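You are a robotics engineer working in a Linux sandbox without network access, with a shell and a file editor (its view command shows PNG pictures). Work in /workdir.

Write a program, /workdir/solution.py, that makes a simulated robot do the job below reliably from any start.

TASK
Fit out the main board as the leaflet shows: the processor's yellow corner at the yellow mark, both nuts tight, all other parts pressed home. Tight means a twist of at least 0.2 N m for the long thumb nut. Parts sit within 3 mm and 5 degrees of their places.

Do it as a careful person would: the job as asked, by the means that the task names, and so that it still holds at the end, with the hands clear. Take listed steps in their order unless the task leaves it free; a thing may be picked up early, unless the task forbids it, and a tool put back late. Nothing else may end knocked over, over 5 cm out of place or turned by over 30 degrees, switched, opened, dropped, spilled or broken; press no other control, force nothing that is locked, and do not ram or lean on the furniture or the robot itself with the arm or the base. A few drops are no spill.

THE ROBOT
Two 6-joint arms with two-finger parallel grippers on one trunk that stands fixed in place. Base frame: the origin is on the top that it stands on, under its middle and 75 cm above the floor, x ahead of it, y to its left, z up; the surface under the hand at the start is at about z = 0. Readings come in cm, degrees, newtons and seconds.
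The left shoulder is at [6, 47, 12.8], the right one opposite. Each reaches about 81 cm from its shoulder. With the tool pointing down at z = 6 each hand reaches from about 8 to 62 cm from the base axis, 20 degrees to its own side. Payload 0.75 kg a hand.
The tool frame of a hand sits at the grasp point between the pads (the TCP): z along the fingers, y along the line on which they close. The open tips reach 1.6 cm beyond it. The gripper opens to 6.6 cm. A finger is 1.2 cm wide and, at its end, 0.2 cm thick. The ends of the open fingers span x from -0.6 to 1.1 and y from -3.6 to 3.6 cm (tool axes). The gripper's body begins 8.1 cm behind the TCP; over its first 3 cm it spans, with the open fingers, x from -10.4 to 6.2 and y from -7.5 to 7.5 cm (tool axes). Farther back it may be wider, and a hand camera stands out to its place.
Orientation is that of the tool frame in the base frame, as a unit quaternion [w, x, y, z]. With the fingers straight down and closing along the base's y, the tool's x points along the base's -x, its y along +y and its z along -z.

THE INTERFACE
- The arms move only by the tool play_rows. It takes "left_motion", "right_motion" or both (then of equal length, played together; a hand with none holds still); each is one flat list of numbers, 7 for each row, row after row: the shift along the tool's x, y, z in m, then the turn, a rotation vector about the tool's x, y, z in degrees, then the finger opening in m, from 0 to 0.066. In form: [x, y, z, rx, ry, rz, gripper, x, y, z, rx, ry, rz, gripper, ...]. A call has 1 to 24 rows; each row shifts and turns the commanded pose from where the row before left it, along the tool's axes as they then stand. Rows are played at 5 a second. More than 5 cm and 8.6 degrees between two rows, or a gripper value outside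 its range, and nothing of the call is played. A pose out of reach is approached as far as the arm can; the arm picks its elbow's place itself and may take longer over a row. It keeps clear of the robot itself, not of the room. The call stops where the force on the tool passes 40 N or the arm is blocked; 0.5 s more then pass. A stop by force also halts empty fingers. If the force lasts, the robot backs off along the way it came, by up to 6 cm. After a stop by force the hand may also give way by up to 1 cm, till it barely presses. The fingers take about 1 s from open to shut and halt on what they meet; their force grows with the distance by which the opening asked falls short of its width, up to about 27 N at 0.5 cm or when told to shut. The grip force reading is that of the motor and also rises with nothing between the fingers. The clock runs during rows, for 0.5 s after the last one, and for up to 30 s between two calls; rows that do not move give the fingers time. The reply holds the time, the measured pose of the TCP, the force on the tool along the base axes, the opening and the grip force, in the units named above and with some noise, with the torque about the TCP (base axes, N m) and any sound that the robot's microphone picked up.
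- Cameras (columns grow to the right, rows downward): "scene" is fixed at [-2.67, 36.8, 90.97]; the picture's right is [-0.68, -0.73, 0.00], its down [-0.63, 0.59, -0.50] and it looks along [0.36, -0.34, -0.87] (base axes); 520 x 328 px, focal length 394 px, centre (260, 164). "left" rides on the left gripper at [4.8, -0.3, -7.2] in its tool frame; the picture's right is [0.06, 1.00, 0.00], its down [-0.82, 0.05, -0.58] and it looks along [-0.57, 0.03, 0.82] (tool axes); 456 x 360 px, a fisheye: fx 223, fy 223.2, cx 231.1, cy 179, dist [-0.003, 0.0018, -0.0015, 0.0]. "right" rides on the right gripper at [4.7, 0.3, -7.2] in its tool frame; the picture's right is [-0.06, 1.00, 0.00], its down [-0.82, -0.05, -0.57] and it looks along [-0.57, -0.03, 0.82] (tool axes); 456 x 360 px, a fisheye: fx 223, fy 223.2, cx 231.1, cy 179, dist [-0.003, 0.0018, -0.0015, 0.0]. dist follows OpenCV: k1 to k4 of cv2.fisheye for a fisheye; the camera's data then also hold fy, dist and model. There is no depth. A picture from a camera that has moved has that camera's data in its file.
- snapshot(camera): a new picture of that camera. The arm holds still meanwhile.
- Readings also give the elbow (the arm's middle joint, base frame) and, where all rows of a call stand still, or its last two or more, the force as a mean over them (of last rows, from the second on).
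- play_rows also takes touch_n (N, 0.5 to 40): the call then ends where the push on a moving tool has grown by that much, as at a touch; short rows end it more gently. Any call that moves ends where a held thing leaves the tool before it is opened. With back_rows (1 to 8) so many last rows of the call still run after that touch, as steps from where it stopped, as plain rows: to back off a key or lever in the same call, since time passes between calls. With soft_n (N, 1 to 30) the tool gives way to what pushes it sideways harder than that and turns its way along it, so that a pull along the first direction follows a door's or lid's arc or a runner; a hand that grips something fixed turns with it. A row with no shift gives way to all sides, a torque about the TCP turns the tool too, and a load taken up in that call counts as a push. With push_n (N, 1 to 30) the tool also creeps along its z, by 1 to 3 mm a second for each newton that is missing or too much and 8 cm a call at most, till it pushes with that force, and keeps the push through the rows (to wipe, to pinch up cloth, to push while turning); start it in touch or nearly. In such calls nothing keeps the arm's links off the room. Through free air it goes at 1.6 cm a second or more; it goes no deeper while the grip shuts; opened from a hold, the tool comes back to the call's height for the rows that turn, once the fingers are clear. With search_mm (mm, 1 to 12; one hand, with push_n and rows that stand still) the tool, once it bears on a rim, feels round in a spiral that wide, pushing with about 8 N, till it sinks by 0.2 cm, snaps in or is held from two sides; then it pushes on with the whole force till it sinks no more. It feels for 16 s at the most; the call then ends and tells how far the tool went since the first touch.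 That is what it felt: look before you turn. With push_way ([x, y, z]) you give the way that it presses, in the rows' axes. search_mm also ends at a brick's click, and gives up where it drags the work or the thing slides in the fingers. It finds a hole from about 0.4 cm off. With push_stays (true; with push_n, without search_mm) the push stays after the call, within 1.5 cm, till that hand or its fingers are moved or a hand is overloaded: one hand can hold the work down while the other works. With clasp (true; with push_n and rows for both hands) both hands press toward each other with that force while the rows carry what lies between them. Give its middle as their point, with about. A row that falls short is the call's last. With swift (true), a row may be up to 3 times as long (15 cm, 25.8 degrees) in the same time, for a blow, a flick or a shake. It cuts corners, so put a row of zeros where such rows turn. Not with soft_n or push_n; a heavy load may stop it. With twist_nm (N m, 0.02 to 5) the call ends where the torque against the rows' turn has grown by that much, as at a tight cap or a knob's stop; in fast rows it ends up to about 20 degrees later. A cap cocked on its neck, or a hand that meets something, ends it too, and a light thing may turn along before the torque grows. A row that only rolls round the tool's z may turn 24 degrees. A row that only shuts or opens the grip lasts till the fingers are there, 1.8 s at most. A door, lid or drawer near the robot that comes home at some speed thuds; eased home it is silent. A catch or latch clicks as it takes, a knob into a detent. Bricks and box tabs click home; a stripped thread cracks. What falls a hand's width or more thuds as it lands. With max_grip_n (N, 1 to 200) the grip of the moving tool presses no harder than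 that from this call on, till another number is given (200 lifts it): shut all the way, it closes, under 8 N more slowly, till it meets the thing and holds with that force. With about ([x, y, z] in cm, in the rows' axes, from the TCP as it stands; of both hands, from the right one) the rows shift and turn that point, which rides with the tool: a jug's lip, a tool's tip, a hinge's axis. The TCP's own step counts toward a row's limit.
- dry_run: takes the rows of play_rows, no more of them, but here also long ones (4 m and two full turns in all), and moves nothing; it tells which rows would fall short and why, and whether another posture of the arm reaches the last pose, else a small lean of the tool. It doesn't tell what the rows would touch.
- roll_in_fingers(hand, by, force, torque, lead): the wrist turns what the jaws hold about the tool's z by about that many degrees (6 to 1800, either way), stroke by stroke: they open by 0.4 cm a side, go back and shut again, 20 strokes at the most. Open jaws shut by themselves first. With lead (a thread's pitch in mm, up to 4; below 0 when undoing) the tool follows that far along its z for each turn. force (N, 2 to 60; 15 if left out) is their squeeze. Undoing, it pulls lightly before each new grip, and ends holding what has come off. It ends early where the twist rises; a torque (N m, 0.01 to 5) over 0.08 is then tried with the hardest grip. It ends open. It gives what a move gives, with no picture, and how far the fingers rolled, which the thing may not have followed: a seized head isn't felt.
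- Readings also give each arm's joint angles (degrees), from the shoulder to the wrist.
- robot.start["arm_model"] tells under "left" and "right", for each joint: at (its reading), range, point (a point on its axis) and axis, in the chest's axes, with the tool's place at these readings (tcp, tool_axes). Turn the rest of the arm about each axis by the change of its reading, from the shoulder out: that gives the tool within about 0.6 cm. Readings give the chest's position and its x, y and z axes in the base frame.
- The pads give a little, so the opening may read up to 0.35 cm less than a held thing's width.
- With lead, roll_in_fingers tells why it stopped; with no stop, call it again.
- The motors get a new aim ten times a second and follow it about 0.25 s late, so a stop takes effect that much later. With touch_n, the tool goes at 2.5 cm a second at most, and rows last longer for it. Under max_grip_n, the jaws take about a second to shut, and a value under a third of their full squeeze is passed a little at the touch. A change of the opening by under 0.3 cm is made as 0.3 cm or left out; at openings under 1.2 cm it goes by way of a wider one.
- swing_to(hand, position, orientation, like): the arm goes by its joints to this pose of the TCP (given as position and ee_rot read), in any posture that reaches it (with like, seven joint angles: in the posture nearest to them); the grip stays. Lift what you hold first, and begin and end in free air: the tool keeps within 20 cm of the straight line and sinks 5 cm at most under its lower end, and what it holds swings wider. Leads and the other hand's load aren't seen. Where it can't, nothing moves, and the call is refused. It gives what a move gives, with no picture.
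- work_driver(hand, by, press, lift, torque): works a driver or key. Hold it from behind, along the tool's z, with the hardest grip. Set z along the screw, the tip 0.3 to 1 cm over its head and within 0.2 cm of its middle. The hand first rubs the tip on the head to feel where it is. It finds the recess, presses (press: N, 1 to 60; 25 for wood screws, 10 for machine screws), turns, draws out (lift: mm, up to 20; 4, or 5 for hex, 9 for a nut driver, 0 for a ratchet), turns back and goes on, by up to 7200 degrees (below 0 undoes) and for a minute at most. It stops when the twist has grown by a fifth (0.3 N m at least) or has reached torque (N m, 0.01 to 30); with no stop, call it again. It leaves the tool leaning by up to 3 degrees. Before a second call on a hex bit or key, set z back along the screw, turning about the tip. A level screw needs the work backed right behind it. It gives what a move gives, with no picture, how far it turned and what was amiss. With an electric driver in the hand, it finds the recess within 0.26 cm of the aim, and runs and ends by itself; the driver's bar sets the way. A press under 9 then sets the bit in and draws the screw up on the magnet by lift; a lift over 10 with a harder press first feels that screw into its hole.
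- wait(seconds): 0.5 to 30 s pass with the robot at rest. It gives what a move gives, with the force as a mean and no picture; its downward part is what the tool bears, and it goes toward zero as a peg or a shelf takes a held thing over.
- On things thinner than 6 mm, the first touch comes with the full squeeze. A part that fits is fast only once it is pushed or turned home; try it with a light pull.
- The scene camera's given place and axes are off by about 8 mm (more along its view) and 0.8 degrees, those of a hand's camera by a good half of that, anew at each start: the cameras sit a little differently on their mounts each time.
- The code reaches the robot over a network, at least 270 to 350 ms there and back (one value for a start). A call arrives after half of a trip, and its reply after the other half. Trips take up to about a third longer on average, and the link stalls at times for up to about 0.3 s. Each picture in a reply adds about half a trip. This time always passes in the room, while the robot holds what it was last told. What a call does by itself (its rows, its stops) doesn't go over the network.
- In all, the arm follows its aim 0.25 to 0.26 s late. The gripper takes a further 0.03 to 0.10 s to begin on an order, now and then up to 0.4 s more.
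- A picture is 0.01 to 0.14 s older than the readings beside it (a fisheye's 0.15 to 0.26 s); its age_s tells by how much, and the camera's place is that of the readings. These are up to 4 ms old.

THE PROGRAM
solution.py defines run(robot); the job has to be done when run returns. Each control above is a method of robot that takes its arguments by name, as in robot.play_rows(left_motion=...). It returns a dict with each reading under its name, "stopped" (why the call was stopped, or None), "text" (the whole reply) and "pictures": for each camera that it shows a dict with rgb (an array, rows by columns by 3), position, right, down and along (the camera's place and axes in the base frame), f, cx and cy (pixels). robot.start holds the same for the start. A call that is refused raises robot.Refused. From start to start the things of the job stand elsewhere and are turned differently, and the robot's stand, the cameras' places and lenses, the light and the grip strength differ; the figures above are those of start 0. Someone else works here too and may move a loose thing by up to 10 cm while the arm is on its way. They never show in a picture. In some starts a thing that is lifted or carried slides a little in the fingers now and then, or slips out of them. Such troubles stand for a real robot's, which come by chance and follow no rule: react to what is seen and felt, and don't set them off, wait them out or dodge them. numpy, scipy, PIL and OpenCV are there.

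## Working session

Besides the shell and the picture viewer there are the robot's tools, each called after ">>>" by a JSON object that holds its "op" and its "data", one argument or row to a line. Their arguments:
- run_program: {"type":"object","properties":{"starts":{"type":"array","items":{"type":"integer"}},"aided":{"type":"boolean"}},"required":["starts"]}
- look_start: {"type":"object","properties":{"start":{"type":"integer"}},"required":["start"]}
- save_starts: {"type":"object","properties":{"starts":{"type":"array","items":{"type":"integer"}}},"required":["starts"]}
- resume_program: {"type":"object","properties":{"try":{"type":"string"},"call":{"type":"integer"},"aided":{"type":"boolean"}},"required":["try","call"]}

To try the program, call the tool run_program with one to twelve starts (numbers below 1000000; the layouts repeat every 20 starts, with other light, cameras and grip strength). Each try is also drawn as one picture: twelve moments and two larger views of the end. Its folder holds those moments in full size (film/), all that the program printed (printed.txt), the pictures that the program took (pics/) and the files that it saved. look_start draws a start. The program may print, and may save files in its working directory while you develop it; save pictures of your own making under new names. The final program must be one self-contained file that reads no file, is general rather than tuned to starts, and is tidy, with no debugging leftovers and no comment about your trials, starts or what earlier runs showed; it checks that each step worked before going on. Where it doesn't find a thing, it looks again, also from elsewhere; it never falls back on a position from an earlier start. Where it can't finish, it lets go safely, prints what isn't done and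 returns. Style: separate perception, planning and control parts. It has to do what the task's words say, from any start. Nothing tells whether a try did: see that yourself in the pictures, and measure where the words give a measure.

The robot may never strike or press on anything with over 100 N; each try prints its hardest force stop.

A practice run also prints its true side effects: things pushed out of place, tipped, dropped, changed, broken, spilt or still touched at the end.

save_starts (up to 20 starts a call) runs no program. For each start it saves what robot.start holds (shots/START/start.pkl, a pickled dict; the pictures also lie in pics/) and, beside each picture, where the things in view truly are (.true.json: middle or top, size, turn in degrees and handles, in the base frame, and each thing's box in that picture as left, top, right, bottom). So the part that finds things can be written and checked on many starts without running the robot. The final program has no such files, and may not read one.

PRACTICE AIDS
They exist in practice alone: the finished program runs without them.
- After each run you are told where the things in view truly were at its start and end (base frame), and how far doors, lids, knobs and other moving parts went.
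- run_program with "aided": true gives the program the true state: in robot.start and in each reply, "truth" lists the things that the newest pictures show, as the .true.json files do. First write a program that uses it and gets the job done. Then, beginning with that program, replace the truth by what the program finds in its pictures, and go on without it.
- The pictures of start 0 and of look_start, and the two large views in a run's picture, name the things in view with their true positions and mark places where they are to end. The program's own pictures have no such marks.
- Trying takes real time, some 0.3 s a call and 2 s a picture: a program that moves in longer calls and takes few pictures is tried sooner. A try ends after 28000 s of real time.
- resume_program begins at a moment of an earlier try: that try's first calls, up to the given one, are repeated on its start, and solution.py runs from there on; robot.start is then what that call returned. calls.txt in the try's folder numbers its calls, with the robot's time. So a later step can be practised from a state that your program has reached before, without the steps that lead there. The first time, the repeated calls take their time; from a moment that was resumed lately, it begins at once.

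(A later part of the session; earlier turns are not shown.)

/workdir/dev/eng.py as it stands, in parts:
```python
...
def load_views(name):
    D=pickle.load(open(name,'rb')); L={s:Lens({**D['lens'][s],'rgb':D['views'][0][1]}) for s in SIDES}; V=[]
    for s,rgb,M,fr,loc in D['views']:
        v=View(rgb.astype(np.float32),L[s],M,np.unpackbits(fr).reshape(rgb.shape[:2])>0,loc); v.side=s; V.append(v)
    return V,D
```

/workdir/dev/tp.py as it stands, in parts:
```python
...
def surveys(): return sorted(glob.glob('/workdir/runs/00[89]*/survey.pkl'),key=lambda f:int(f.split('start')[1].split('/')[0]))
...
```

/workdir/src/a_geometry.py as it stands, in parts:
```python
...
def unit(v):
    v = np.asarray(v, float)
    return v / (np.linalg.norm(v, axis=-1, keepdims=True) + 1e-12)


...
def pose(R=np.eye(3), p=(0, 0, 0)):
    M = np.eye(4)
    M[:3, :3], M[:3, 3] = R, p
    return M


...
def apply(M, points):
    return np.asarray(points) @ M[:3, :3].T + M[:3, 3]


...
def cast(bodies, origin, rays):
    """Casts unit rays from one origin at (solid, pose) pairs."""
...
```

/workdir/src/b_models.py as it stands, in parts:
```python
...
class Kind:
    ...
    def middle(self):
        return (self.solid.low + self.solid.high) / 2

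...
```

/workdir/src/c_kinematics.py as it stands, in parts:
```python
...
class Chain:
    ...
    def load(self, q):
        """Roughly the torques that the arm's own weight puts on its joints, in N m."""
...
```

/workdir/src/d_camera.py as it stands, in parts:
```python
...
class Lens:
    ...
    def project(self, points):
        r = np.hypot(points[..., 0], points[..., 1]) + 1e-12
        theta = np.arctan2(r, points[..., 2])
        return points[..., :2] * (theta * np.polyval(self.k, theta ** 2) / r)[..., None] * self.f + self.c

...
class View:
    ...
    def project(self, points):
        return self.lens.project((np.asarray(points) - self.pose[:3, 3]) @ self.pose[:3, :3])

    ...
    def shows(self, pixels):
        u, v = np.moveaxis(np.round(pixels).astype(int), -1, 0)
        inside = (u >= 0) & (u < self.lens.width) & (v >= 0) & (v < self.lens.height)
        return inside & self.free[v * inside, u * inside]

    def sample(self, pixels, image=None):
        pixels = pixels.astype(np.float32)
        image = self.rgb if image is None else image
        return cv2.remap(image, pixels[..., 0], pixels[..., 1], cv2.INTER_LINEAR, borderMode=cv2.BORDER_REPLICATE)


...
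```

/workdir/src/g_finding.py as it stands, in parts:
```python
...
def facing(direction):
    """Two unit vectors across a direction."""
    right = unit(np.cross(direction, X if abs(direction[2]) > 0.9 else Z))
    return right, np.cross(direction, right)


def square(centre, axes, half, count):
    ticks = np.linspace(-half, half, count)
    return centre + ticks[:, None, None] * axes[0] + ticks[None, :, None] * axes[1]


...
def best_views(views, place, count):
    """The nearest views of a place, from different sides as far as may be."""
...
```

```bash
cd /workdir/src; cat j_room* p_arm* q_worker*; cd ../dev; cat eng.py tf.py tp.py
```

```text
# ======================================================================================
# Planning: free space, routes and viewpoints
# ======================================================================================


def hand_points():
    """Points on the hand's skin: place with the fingers shut, the way each moves as they open, and its grade of margin."""
    rows = []
    for back in (0, 0.3, 0.6, 1.0, 1.5, 2.1, 2.8, 3.6, 4.6, 5.8, 7.0, 8.2, 9.2):
        x0, x1, y0, y1 = (np.interp(back, TIP[2] - FINGER[:, 0], FINGER[:, k]) for k in range(1, 5))
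        grade = 1 + np.searchsorted([1.2, 3.0, 5.0], back)
        rows += [(x, s * y, TIP[2] - back, s, grade) for x in np.linspace(x0, x1, 5) for y in (y0, y1) for s in (-1, 1)]
    rows = np.array(rows + [(*point, 0, 5) for point in Solid(HAND_BODY, 2.4).points], np.float32)
    return rows[:, :3], rows[:, 3], rows[:, 4].astype(int)


HAND_POINTS, HAND_SIDES, HAND_GRADES = hand_points()


def skin(poses, openings):
    """The hand's points for an array of tool poses with their openings."""
    poses = poses.astype(np.float32)
    points = HAND_POINTS @ np.swapaxes(poses[:, :3, :3], 1, 2) + poses[:, None, :3, 3]
    half = np.broadcast_to(openings, len(poses)).astype(np.float32) / 2
    return points + (half[:, None] * HAND_SIDES)[..., None] * poses[:, None, :3, 1]


class Room:
    """The heights of what is in the way, widened by several grades of margin."""

    MARGINS = np.array([0, 0.1, 0.2, 0.4, 0.7, 1.2, 1.8, 2.4])

    def __init__(self, scene, without=None):
        levels = [np.maximum(np.maximum(scene.heights(without), scene.clutter), scene.blanket)]
        for step in np.round(np.diff(self.MARGINS) / CELL).astype(int):
            levels.append(cv2.dilate(levels[-1], cv2.getStructuringElement(cv2.MORPH_ELLIPSE, (2 * step + 1,) * 2)))
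        self.levels = np.array(levels)

    def gap(self, points, grades):
        """How high each point is above what lies within its margin."""
        return points[..., 2] - self.levels[(grades, *cell_of(points))]

    def hand_gap(self, poses, openings, wider=0):
        gaps = [(self.gap(skin(poses[k:k + 500], np.broadcast_to(openings, len(poses))[k:k + 500]), HAND_GRADES + wider)
                 - 0.6 * self.MARGINS[HAND_GRADES - 1]).min(1) for k in range(0, len(poses), 500)]
        return np.concatenate(gaps + [[]])

    def in_sight(self, eyes, target, beyond):
        """Whether lines from the eyes to a target stay free till they are within a given distance of it."""
        lines = target + unit(eyes - target)[:, None] * np.linspace(beyond, beyond + 10, 40)[:, None]
        return self.gap(lines, 1).min(1) > 0


def between_postures(path, step=0.03):
    return np.vstack([np.linspace(a, b, 2 + int(np.abs((b - a) * [1, 1, 1, 0.5, 0.5, 0.25]).max() / step))[1:]
                      for a, b in zip(path, path[1:])])


def route(eyes, room, side, start, goal, opening, load=None):
    """Postures that lead from start to goal, with the arm raised at the shoulder as far as is needed.

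    load: the points, in the tool's frame, of what the hand holds."""
    def gaps(postures):
        poses = eyes.tool(side, postures)
        gap = room.hand_gap(poses, opening, 2)
        if load is not None:
            gap = np.minimum(gap, room.gap(load @ np.swapaxes(poses[:, :3, :3], 1, 2) + poses[:, None, :3, 3], 4).min(1))
        return gap

    def lifts(q):
        raised = q - np.radians([0, 2, 4, 7, 11, 16, 23, 32])[:, None] * np.eye(6)[1]
        return list(raised[gaps(raised) > 1.0]) or [raised[-1]]

    best, best_gap = None, -np.inf
    ups, downs = lifts(start), lifts(goal)
    for k in range(max(len(ups), len(downs))):
        up, down = ups[min(k, len(ups) - 1)], downs[min(k, len(downs) - 1)]
        gap = gaps(between_postures([up, down])).min()
        if gap > best_gap:
            best, best_gap = [up, down, goal], gap
        if gap > 1.0:
            break
    return best


def viewpoint(eyes, room, side, start, target, distance, taken, rng, steep=0.6, size=2.0):
    """A posture from which the hand's camera sees the target, near to start and from a way not yet taken, or None."""
    count, mount = 1500, eyes.calibration.mount(side)
    poses = np.tile(np.eye(4), (count, 1, 1))
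    lean = Rotation.from_rotvec(np.c_[rng.normal(0, 0.45, (count, 2)), np.zeros(count)]).as_matrix()
    poses[:, :3, :3] = lean @ about(2, rng.uniform(-np.pi, np.pi, count)) @ DOWN
    sight = unit(np.c_[rng.uniform(-0.2, 0.2, count), rng.uniform(-0.4, -0.1, count), np.ones(count)]) @ mount[:3, :3].T
    ranges = distance * rng.uniform(0.95, 1.35, count)
    poses[:, :3, 3] = target - np.einsum("nij,nj->ni", poses[:, :3, :3], mount[:3, 3] + sight * ranges[:, None])
    postures, cameras = eyes.posture(side, poses), (poses @ mount)[:, :3, 3]
    ways = unit(cameras - target)
    usable = np.flatnonzero((eyes.calibration.chains[side].margin(postures) > 4) & (ways[:, 2] > 0.35))
    usable = usable[(room.hand_gap(poses[usable], WIDEST, 2) > 1.2) & room.in_sight(cameras[usable], target, size)]
    if not len(usable):
        return None
    novelty = np.min([np.linalg.norm(ways - way, axis=1) for way in taken] + [np.full(count, 0.9)], axis=0)
    score = novelty + steep * ways[:, 2] - ranges / distance - 0.08 * np.abs(postures - start).max(1)
    return postures[usable[score[usable].argmax()]]
# ======================================================================================
# Control: one arm
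# ======================================================================================


class Arm:
    """Drives one arm through postures, allowing for the slack that friction leaves between aim and joint."""

    LEVER = np.array([50, 50, 35, 20, 20, 5])

    def __init__(self, robot, side, chain):
        self.robot, self.side, self.chain = robot, side, chain
        self.read(robot.start)
        self.aim, self.bias = self.q.copy(), np.zeros(6)
        self.opening = WIDEST

    def read(self, reply):
        self.reply = reply
        self.q = self.chain.inverse(read_pose(reply, self.side))
        self.width = reply[self.side + "_width"]
        self.force = np.array(reply[self.side + "_force"])

    def slack(self, q):
        return np.radians([0.1, 0.115 * self.chain.load(q)[1], 0.36, 0.1, 0.16, 0.13])

    def rows(self, aims, still):
        rows, last = [], self.chain.forward(self.aim)
        for M in self.chain.forward(np.reshape(aims, (-1, 6))):
            step, last = inv(last) @ M, M
            rows.append([*step[:3, 3] / 100, *np.degrees(rotvec(step)), self.opening / 100])
        return rows + [[0, 0, 0, 0, 0, 0, self.opening / 100]] * still

    def play(self, aims, still=1, **options):
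        """Plays one row for each aim; tells whether all of them ran."""
        rows = self.rows(aims, still)
        for first in range(0, len(rows), 24):
            motion = [float(value) for row in rows[first:first + 24] for value in row]
            self.read(self.robot.play_rows(**{self.side + "_motion": motion}, **options))
            if self.reply["stopped"]:
                self.aim, self.bias = self.q.copy(), np.zeros(6)
                return False
        self.aim = np.array(aims[-1]) if len(aims) else self.aim
        return True

    def follow(self, path, pace=3.5, still=1, **options):
        """Moves through the postures of a path, at no more than pace cm a row."""
        start, slack = self.q.copy(), self.slack(path[-1])
        joint, aim, way, aims = start, self.aim, np.zeros(6), []
        for q in between_postures([start] + list(path), 0.004):
            moved = np.abs(q - joint) * self.LEVER > 0.03
            way, joint = np.where(moved, np.sign(q - joint), way), np.where(moved, q, joint)
            aim = np.where(way * (q - joint) >= 0, q, joint) + way * slack + self.bias
            aims.append(np.where(way != 0, aim, self.aim))
        aims, last, chosen = between_postures([self.aim] + aims, 0.006), self.chain.forward(self.aim), []
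        for k, M in enumerate(self.chain.forward(aims)[:-1]):
            if np.linalg.norm(M[:3, 3] - last[:3, 3]) > pace or angle(inv(last) @ M) > min(6.5, 3 * pace + 1):
                chosen, last = chosen + [k], M
        if not self.play(aims[chosen + [-1]], still, **options):
            return False
        travel = np.degrees(np.abs(self.q - start))
        trust = np.where(way != 0, np.clip(0.4 + travel / 20, 0, 0.8), 0)
        self.bias += trust * np.clip(self.aim - self.q - way * slack - self.bias, -0.02, 0.02)
        return True
# ======================================================================================
# Control: looking and moving
# ======================================================================================

SURVEY = {"left": [(0, 4), (0, 2), (13, 4), (13, 18), (12, 31), (-2, 32), (-2, 19), (-18, 31), (-19, 17), (-19, 3)],
          "right": [(0, -5), (0, -4), (13, -12), (12, -29), (1, -32), (0, -19), (-13, -25), (-19, -7)]}


class Trouble(Exception):
    """A step did not work out."""


class Body:
    """Both arms with their cameras. One arm works at a time, while the other waits at its own side."""

    def __init__(self, robot):
        start = robot.start
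        chains = {side: Chain(start["arm_model"][side], np.array(start["chest position"])) for side in SIDES}
        self.robot, self.eyes, self.scene = robot, Eyes(start, chains), Scene()
        self.arms = {side: Arm(robot, side, chains[side]) for side in SIDES}
        self.rests = {side: chains[side].inverse(pose(turn(Z, -s * 30) @ DOWN, (30, s * 33, 24))) for side, s in zip(SIDES, (1, -1))}
        self.rng = np.random.default_rng(0)
        self.views = []

    def tool(self, side):
        return self.eyes.tool(side, self.arms[side].q)

    def picture(self, side):
        return self.robot.snapshot(camera=side)["pictures"][side]

    def look(self, side):
        view = self.eyes.develop(side, self.picture(side), self.arms[side].width, self.scene.bodies())
        self.views.append(view)
        return view

    def travel(self, side, goal, room):
        arm = self.arms[side]
        if not arm.follow(route(self.eyes, room, side, arm.q, goal, arm.opening)):
            raise Trouble("the arm was stopped on its way")

    def find_kit(self):
        for side in SIDES:
            self.eyes.see_fingers(side, self.robot.start["pictures"][side], self.arms[side].width)
        self.arms["right"].follow([self.rests["right"]])
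        arm = self.arms["left"]
        for x, y in ((34, 8), (30, 18), (30, -2), (38, 0), (26, 8)):
            arm.follow([arm.chain.inverse(pose(turn(Y, 15) @ DOWN, (x, y, 19)))])
            picture = self.picture("left")
            if self.eyes.find_stand("left", picture, arm.width):
                self.views.append(self.eyes.develop("left", picture, arm.width, []))
                return
        raise Trouble("the board is not to be seen")

    def survey(self):
        room = Room(self.scene)
        for side in SIDES:
            ways = []
            for x, y in SURVEY[side]:
                target = np.array([x, y, 2.0])
                goal = viewpoint(self.eyes, room, side, self.arms[side].q, target, 21, ways[-2:], self.rng, 1.6, 9)
                if goal is not None:
                    self.travel(side, goal, room)
                    ways.append(unit(self.look(side).pose[:3, 3] - target))
            self.travel(side, self.rests[side], room)
        self.scene.map_ground(self.views)
"""exec the src pieces into this namespace, plus dev helpers"""
import glob as _g, pickle, sys, time, os
os.environ.setdefault('OPENBLAS_NUM_THREADS','1'); os.environ.setdefault('OMP_NUM_THREADS','1')
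for _f in sorted(_g.glob('/workdir/src/[a-z]_*.py')): exec(compile(open(_f).read(),_f,'exec'))
sys.path.insert(0,'/workdir/dev')
from show import grid, load, snaps
np.set_printoptions(precision=3,suppress=True,linewidth=170)
def overlay(view,bodies,others=[],scale=3,centre=None,half=60,cols=[(255,0,0),(0,255,0),(255,0,255),(0,255,255)]):
    im=np.clip(view.rgb,0,255).astype(np.uint8); o=np.zeros(2)
    if centre is not None:
        c=view.project(np.array(centre,float)) if len(centre)==3 else np.array(centre); o=np.round(c)-half
        im=cv2.warpAffine(im,np.array([[1,0,-o[0]],[0,1,-o[1]]],float),(2*half,2*half))
    im=cv2.resize(im,None,fx=scale,fy=scale,interpolation=cv2.INTER_CUBIC)
    for k,(s,M) in enumerate(bodies):
        e=visible_edges(view,s,M,others+[b for j,b in enumerate(bodies) if j!=k]); uv=(view.project(apply(M,s.points[e.index]))-o+0.5)*scale-0.5
        for u,v in np.round(uv).astype(int):
            if 0<=u<im.shape[1]-1 and 0<=v<im.shape[0]-1: im[v:v+1+(scale>2),u:u+1+(scale>2)]=cols[k%len(cols)]
    return im
def fit_shape(build,P,obs,free,iters=(3,2,2,1.5,1.5),sig=0.1,pose_info=None,spacing=0.15):
    """obs: list of [views, M, others]; poses refined too. P dict is updated."""
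    P0=dict(P)
    for reach in iters:
        S=Solid(build(P),spacing); D=[]
        for k in free:
            c=np.vstack([p.corners for p in build({**P,k:P[k]+0.001})]); d=(c-S.corners)/0.001
            D.append(d[S.ends[:,0]]*(1-S.share)+d[S.ends[:,1]]*S.share)
        D=np.array(D); n=len(free); H=np.eye(n)/sig**2; g=np.array([P0[k]-P[k] for k in free])/sig**2; rs=[]
        for ob in obs:
            views,M,others=ob[:3]
            if pose_info is not None: M=ob[1]=fit_pose(views,S,M,others,pose_info,(reach,reach)).pose
            Hl=np.zeros((n+6,n+6)); gl=np.zeros(n+6)
            for v in views:
                e=visible_edges(v,S,M,others); pts,gr,off,w=measure_edges(v,S,M,e,reach)
                J=np.hstack([np.einsum('knc,nc->nk',D[:,e.index],gr@M[:3,:3]),gr,np.cross(pts-M[:3,3],gr)])
                w=w/(1+(off/(0.4*reach))**2)**2/0.49; Hl+=J.T@(J*w[:,None]); gl+=J.T@(w*off); rs.append(np.abs(off[w>0.1]))
            A=Hl[n:,n:]+(pose_info if pose_info is not None else np.eye(6)*1e12)
            H+=Hl[:n,:n]-Hl[:n,n:]@np.linalg.solve(A,Hl[n:,:n]); g+=gl[:n]-Hl[:n,n:]@np.linalg.solve(A,gl[n:])
        st=np.linalg.solve(H,g)
        for k,s in zip(free,st): P[k]=P[k]+1.3*s
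    sd=np.sqrt(np.diag(np.linalg.inv(H)))
    print('med px',np.median(np.concatenate(rs)).round(3),' '.join(f'{k}={P[k]:.3f}'+('?' if s>0.02 else '') for k,s in zip(free,sd)))
    return P
def ortho(views,x0,x1,y0,y1,z,cell=0.05,ticks=2,best=True):
    """rows: x from x1 (top) down to x0; columns y from y1 (left) to y0"""
    xs=np.arange(x1,x0,-cell); ys=np.arange(y1,y0,-cell); P=np.dstack(np.meshgrid(xs,ys,[z],indexing='ij')); out=np.zeros(P.shape,np.float32); sc=np.full(P.shape[:2],-1e9)
    for v in views:
        uv=v.project(P); d=v.pose[:3,3]-P; r=np.linalg.norm(d,axis=-1); s=np.where(v.shows(uv),(d[...,2]/r)**4/r,-1e9); m=s>sc
        out[m]=cv2.remap(v.rgb,uv[...,0].astype(np.float32),uv[...,1].astype(np.float32),cv2.INTER_CUBIC)[m]; sc[m]=s[m]
    out=np.clip(out,0,255).astype(np.uint8)
    for x in np.arange(np.ceil(x0/ticks)*ticks,x1,ticks):
        r=int(round((x1-x)/cell)); cv2.putText(out,f'{x:g}',(0,r+4),0,0.4,(255,0,0),1)
        for y in np.arange(np.ceil(y0/ticks)*ticks,y1,ticks):
            c=int(round((y1-y)/cell)); out[max(r-1,0):r+1,max(c-1,0):c+1]=(255,0,0)
    for y in np.arange(np.ceil(y0/ticks)*ticks,y1,ticks): cv2.putText(out,f'{y:g}',(int((y1-y)/cell)-8,out.shape[0]-3),0,0.4,(255,0,0),1)
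    return out
def save(im,name): cv2.imwrite(f'/workdir/v/{name}.png',np.clip(im,0,255).astype(np.uint8)[...,::-1])
def look(v,c,half=2.0,n=240,up=(0,0,1)):
    c=np.asarray(c,float); a=unit(c-v.pose[:3,3]); u=np.array(up,float)
    if abs(a@u)>0.97: u=np.array([1.,0,0])
    r=unit(np.cross(a,u)); d=np.cross(a,r); g=np.linspace(-half,half,n)
    uv=v.project(c+g[None,:,None]*r+g[:,None,None]*d).astype(np.float32)
    return cv2.remap(v.rgb,uv[...,0],uv[...,1],cv2.INTER_CUBIC)
def dump_views(B,name):
    L=B.eyes.lenses
    pickle.dump(dict(lens={s:dict(f=L[s].f[0],fy=L[s].f[1],cx=L[s].c[0],cy=L[s].c[1],dist=L[s].k[:-1][::-1]) for s in SIDES},
      views=[('left' if v.lens is L['left'] else 'right',v.rgb.astype(np.float16),v.pose,np.packbits(v.free),v.located) for v in B.views],cal=(B.eyes.calibration.x,B.eyes.calibration.stand,B.eyes.calibration.mounts,B.eyes.calibration.records)),open(name,'wb'))
def load_views(name):
    D=pickle.load(open(name,'rb')); L={s:Lens({**D['lens'][s],'rgb':D['views'][0][1]}) for s in SIDES}; V=[]
    for s,rgb,M,fr,loc in D['views']:
        v=View(rgb.astype(np.float32),L[s],M,np.unpackbits(fr).reshape(rgb.shape[:2])>0,loc); v.side=s; V.append(v)
    return V,D
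from tp import *
ims=[]; lab=[]; res={}
for f in surveys():
    s=int(f.split('start')[1].split('/')[0])
    if s==17 or (len(sys.argv)>1 and str(s) not in sys.argv[1:]): continue
    V,D=load_views(f); S=Scene(); S.map_ground(V); T=truth(s); t=time.time(); find_parts(S,V,np.random.default_rng(0)); out=[]
    res[s]=[p.pose for p in S.parts]
    for p in S.parts:
        if p.pose is None: out.append(NAME[p.kind]+' MISSING'); continue
        m=p.middle(); g=p.sighting; d=min([np.linalg.norm(m-c) for kk,c,_ in T if kk is p.kind]+[99])
        if not g.sure() or 0.2<d<99:
            out.append(f"{NAME[p.kind][:8]} {g.colour:.2f} {g.edges:.2f} d{d:.2f}")
            for v in best_views(V,m,2): ims.append(overlay(v,[(p.kind.solid,p.pose)],[(KIT,np.eye(4))]+GROUND,3 if p.kind.solid.radius<5 else 2,m,30 if p.kind.solid.radius<5 else 45)); lab.append(f'{s} {NAME[p.kind][:8]}')
    print(s,round(time.time()-t),' | '.join(out))
pickle.dump(res,open('found.pkl','wb'))
grid(ims[:60],10,'a',labels=lab)
import sys,json,glob; sys.path.insert(0,'/workdir/dev')
from eng import *
NAMES={'processor':'processor','heat sink':'heat sink','processor fan':'fan','long thumb nut':'first nut','blue memory module':'first memory module','green network card':'green card','red sound card':'red card','chipset cooler':'chipset cooler','black beeper':'beeper','orange firmware module':'orange module','purple security module':'purple module','teal flash module':'teal module','yellow loopback plug':'first yellow plug','white loopback plug':'white plug'}
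KIND={n:k for n,k,_ in STEPS}; NAME={}
for n,k,_ in STEPS: NAME.setdefault(k,n.replace('first ',''))
def truth(s):
    T={}
    for f in glob.glob(f'/workdir/shots/{s%20}/pics/*.true.json'):
        for t in json.load(open(f))['things']: T[(t['name'],tuple(t['centre']))]=t
    dy=[t for t in T.values() if t['name']=='processor'][0]['centre'][1]+16.5; o=np.array([37.5,3+dy,0])
    return [(KIND[NAMES[t['name']]],np.array(t['centre'])-o,t) for t in T.values() if t['name'] in NAMES]
def surveys(): return sorted(glob.glob('/workdir/runs/00[89]*/survey.pkl'),key=lambda f:int(f.split('start')[1].split('/')[0]))
if __name__=='__main__':
  for f in surveys():
    s=int(f.split('start')[1].split('/')[0])
    if str(s) not in sys.argv[1:]: continue
    V,D=load_views(f); S=Scene(); S.map_ground(V); T=truth(s); kinds=list(NAME); rng=np.random.default_rng(0); t=time.time()
    P=likely_places(S,V,kinds,4); print(s,'places',round(time.time()-t,1)); B=[(KIT,np.eye(4))]+GROUND; H=cv2.erode(S.floor,np.ones((3,3)))
    for k in kinds:
        t=time.time(); out=[]
        for p in P[k]:
            g=sight(k,p,V,B,H,rng)
            if g is None: out.append('-'); continue
            m=apply(g.pose,k.middle()); d=min([np.linalg.norm(m-c) for kk,c,_ in T if kk is k]+[99])
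            out.append(f"{'*' if d<1 else ''}({m[0]:.0f},{m[1]:.0f}) {g.colour:.2f} {g.edges:.2f}"+(f' d{d:.2f}' if d<1 else ''))
        print('  ',NAME[k][:10].ljust(10),' | '.join(out),round(time.time()-t,1))
```

View /workdir/start0/pics/000_scene.png

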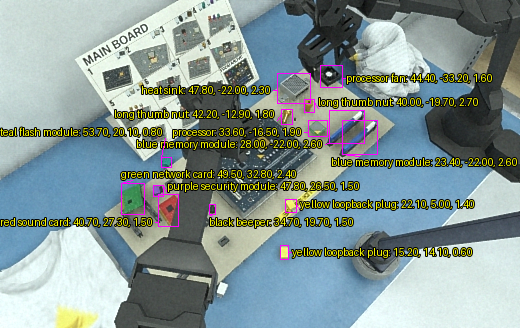

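```bash
cd /workdir/dev; time python3 tf.py
```

```text
0 14 beeper 0.24 0.63 d0.05 | chipset  0.42 0.32 d0.45 | teal mod 0.49 0.37 d0.75 | yellow p 0.13 0.77 d0.09 | yellow p 0.12 0.55 d0.09
1 9 chipset  0.46 0.45 d0.10 | memory m 0.34 0.79 d0.21 | memory m 0.30 0.75 d0.08
3 10 chipset  0.22 0.39 d0.10 | white pl 0.78 0.29 d99.00 | yellow plug MISSING
4 11 beeper 0.26 0.82 d0.04
7 12 beeper 0.25 0.65 d0.06 | chipset cooler MISSING | teal mod 0.61 0.43 d0.11 | heat sin 0.26 0.76 d0.07
9 11 beeper 0.28 0.75 d0.10 | chipset  0.43 0.33 d0.05
12 11 beeper 0.28 0.81 d0.03 | chipset  0.34 0.34 d0.10 | memory m 0.45 0.69 d0.23
14 10 beeper 0.18 0.78 d0.11 | green ca 0.19 0.48 d0.08
18 11 chipset  0.57 0.45 d0.03 | yellow p 0.05 0.69 d0.10 | green ca 0.28 0.50 d0.10
real	1m41.337s
user	1m40.457s
sys	0m0.830s
```

View /workdir/v/a.png

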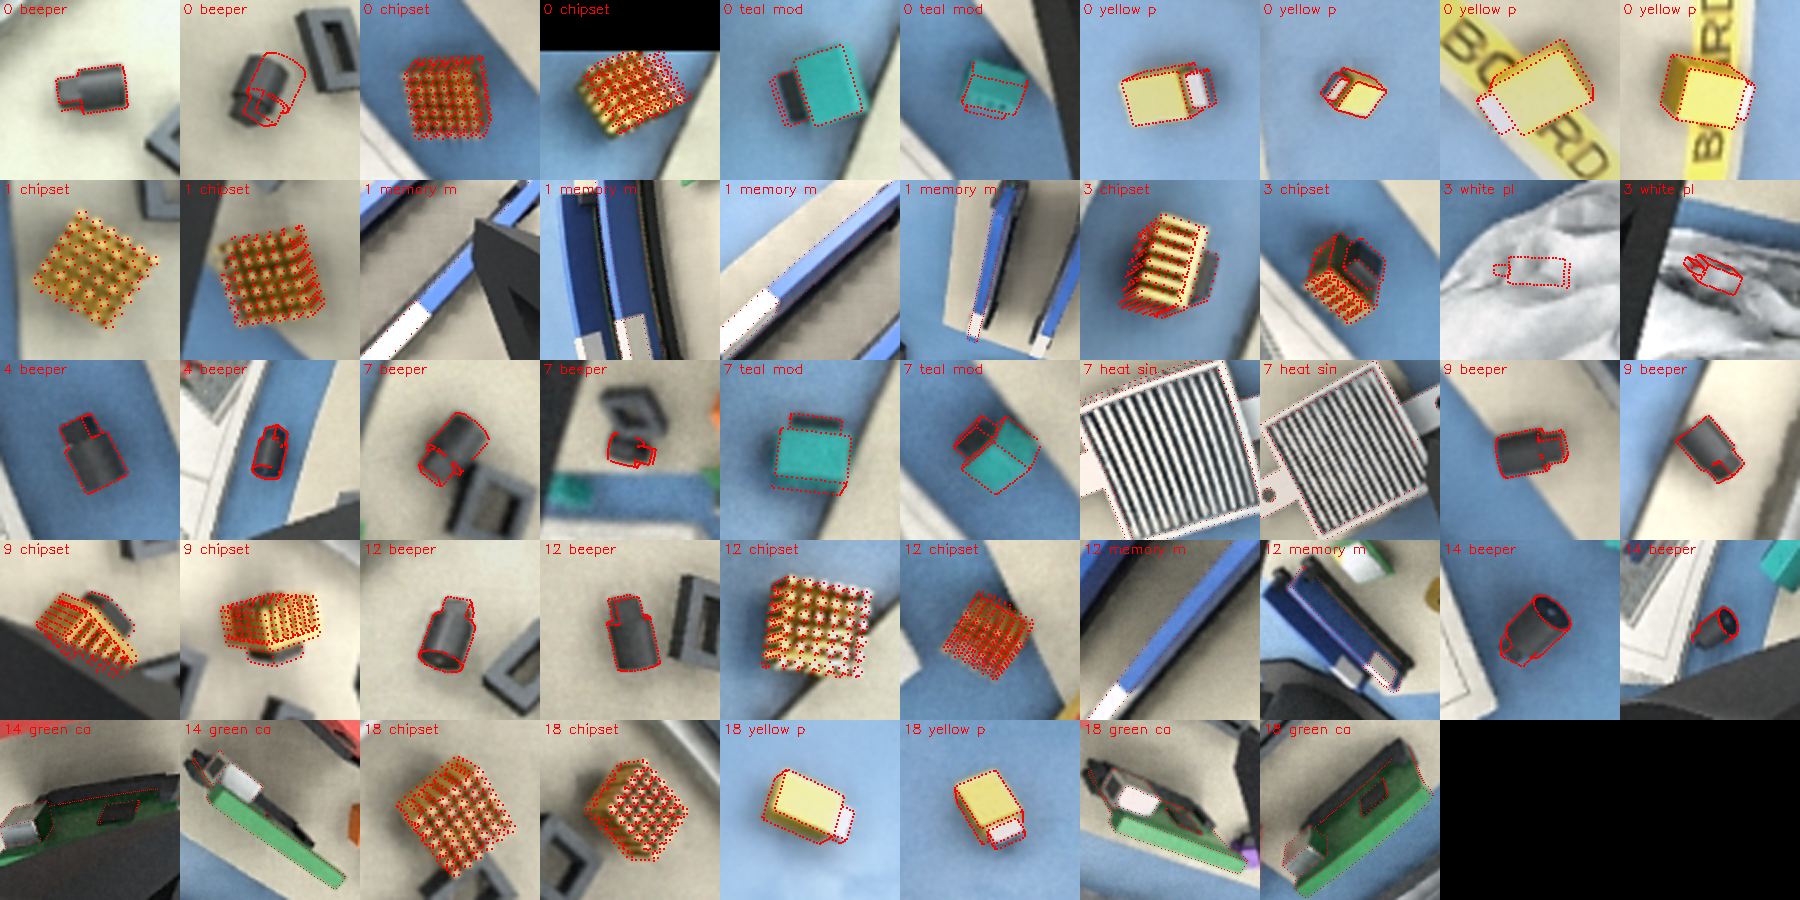

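```bash
cd /workdir/dev; cat > t10.py <<'EOF'
from tp import *
res=pickle.load(open('found.pkl','rb'))
acc={}
for f in surveys():
    s=int(f.split('start')[1].split('/')[0])
    if s==17: continue
    V,D=load_views(f)
    for (n,k,_),M in zip(STEPS,res[s]):
        if M is None or (s==3 and 'white' in n): continue
        m=apply(M,k.middle())
        for v in best_views(V,m,3):
            P=square(m,facing(unit(m-v.pose[:3,3])),k.solid.radius,40).reshape(-1,3); r=unit(P-v.pose[:3,3])
            h=cast([(k.solid,M),(KIT,np.eye(4))],v.pose[:3,3],r); px=v.project(P); ok=(h.body==0)&v.shows(px)&(h.colour==k.tell).all(1)
            f2=h.face.reshape(40,40).astype(np.float32); inner=(cv2.erode(f2,np.ones((5,5)))==cv2.dilate(f2,np.ones((5,5)))).ravel()
            c=v.sample(px.reshape(40,40,2)).reshape(-1,3)
            for nm,sel in (('top',h.normal[:,2]>0.8),('side',np.abs(h.normal[:,2])<0.4)):
                o=ok&sel&inner
                if o.sum()>6: acc.setdefault((NAME[k],nm),[]).append(np.median(c[o],0))
for key,a in acc.items():
    a=np.array(a); a=a[np.argsort(a.sum(1))]; print(key,len(a),*[a[int(q*(len(a)-1))].round().astype(int) for q in (0,0.1,0.5,0.9,1)])
EOF
python3 t10.py
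```

```text
('beeper', 'side') 5 [47 46 43] [47 46 43] [44 53 61] [57 58 52] [46 60 73]
('teal module', 'top') 23 [ 53 153 149] [ 56 160 156] [ 66 181 177] [ 90 201 196] [ 78 216 212]
('teal module', 'side') 11 [21 62 64] [26 71 67] [ 39 119 116] [ 56 132 131] [ 49 139 137]
('purple module', 'top') 27 [124  84 170] [127  87 175] [154 112 210] [167 122 226] [181 131 253]
('orange module', 'top') 27 [230 140  61] [248 143  63] [261 161  85] [272 172 100] [317 201 118]
('orange module', 'side') 3 [86 41 12] [86 41 12] [119  65  29] [119  65  29] [140  76  30]
('white plug', 'top') 22 [228 229 240] [235 232 235] [267 268 258] [290 294 286] [310 316 323]
('yellow plug', 'top') 50 [244 203  53] [256 215  62] [220 218 157] [268 256 134] [241 250 215]
('yellow plug', 'side') 2 [136 120  44] [136 120  44] [136 120  44] [136 120  44] [177 161  55]
('fan', 'top') 27 [31 32 31] [36 38 36] [46 46 45] [53 54 51] [56 58 58]
('fan', 'side') 3 [46 47 44] [46 47 44] [46 48 45] [46 48 45] [51 51 49]
('red card', 'top') 15 [195  59  54] [195  66  60] [218  87  82] [222 100  94] [229 102  99]
('green card', 'top') 14 [ 49 136  74] [ 60 149  86] [ 71 161  98] [ 79 184 111] [101 179 123]
('memory module', 'side') 13 [28 44 84] [32 46 79] [39 57 99] [ 45  66 108] [ 54  76 121]
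('purple module', 'side') 6 [57 31 64] [57 31 64] [67 43 88] [ 88  57 118] [ 92  58 126]
('white plug', 'side') 3 [132 134 128] [132 134 128] [137 142 143] [137 142 143] [149 155 159]
('red card', 'side') 1 [100  44  36] [100  44  36] [100  44  36] [100  44  36] [100  44  36]
('green card', 'side') 1 [41 67 42] [41 67 42] [41 67 42] [41 67 42] [41 67 42]
```

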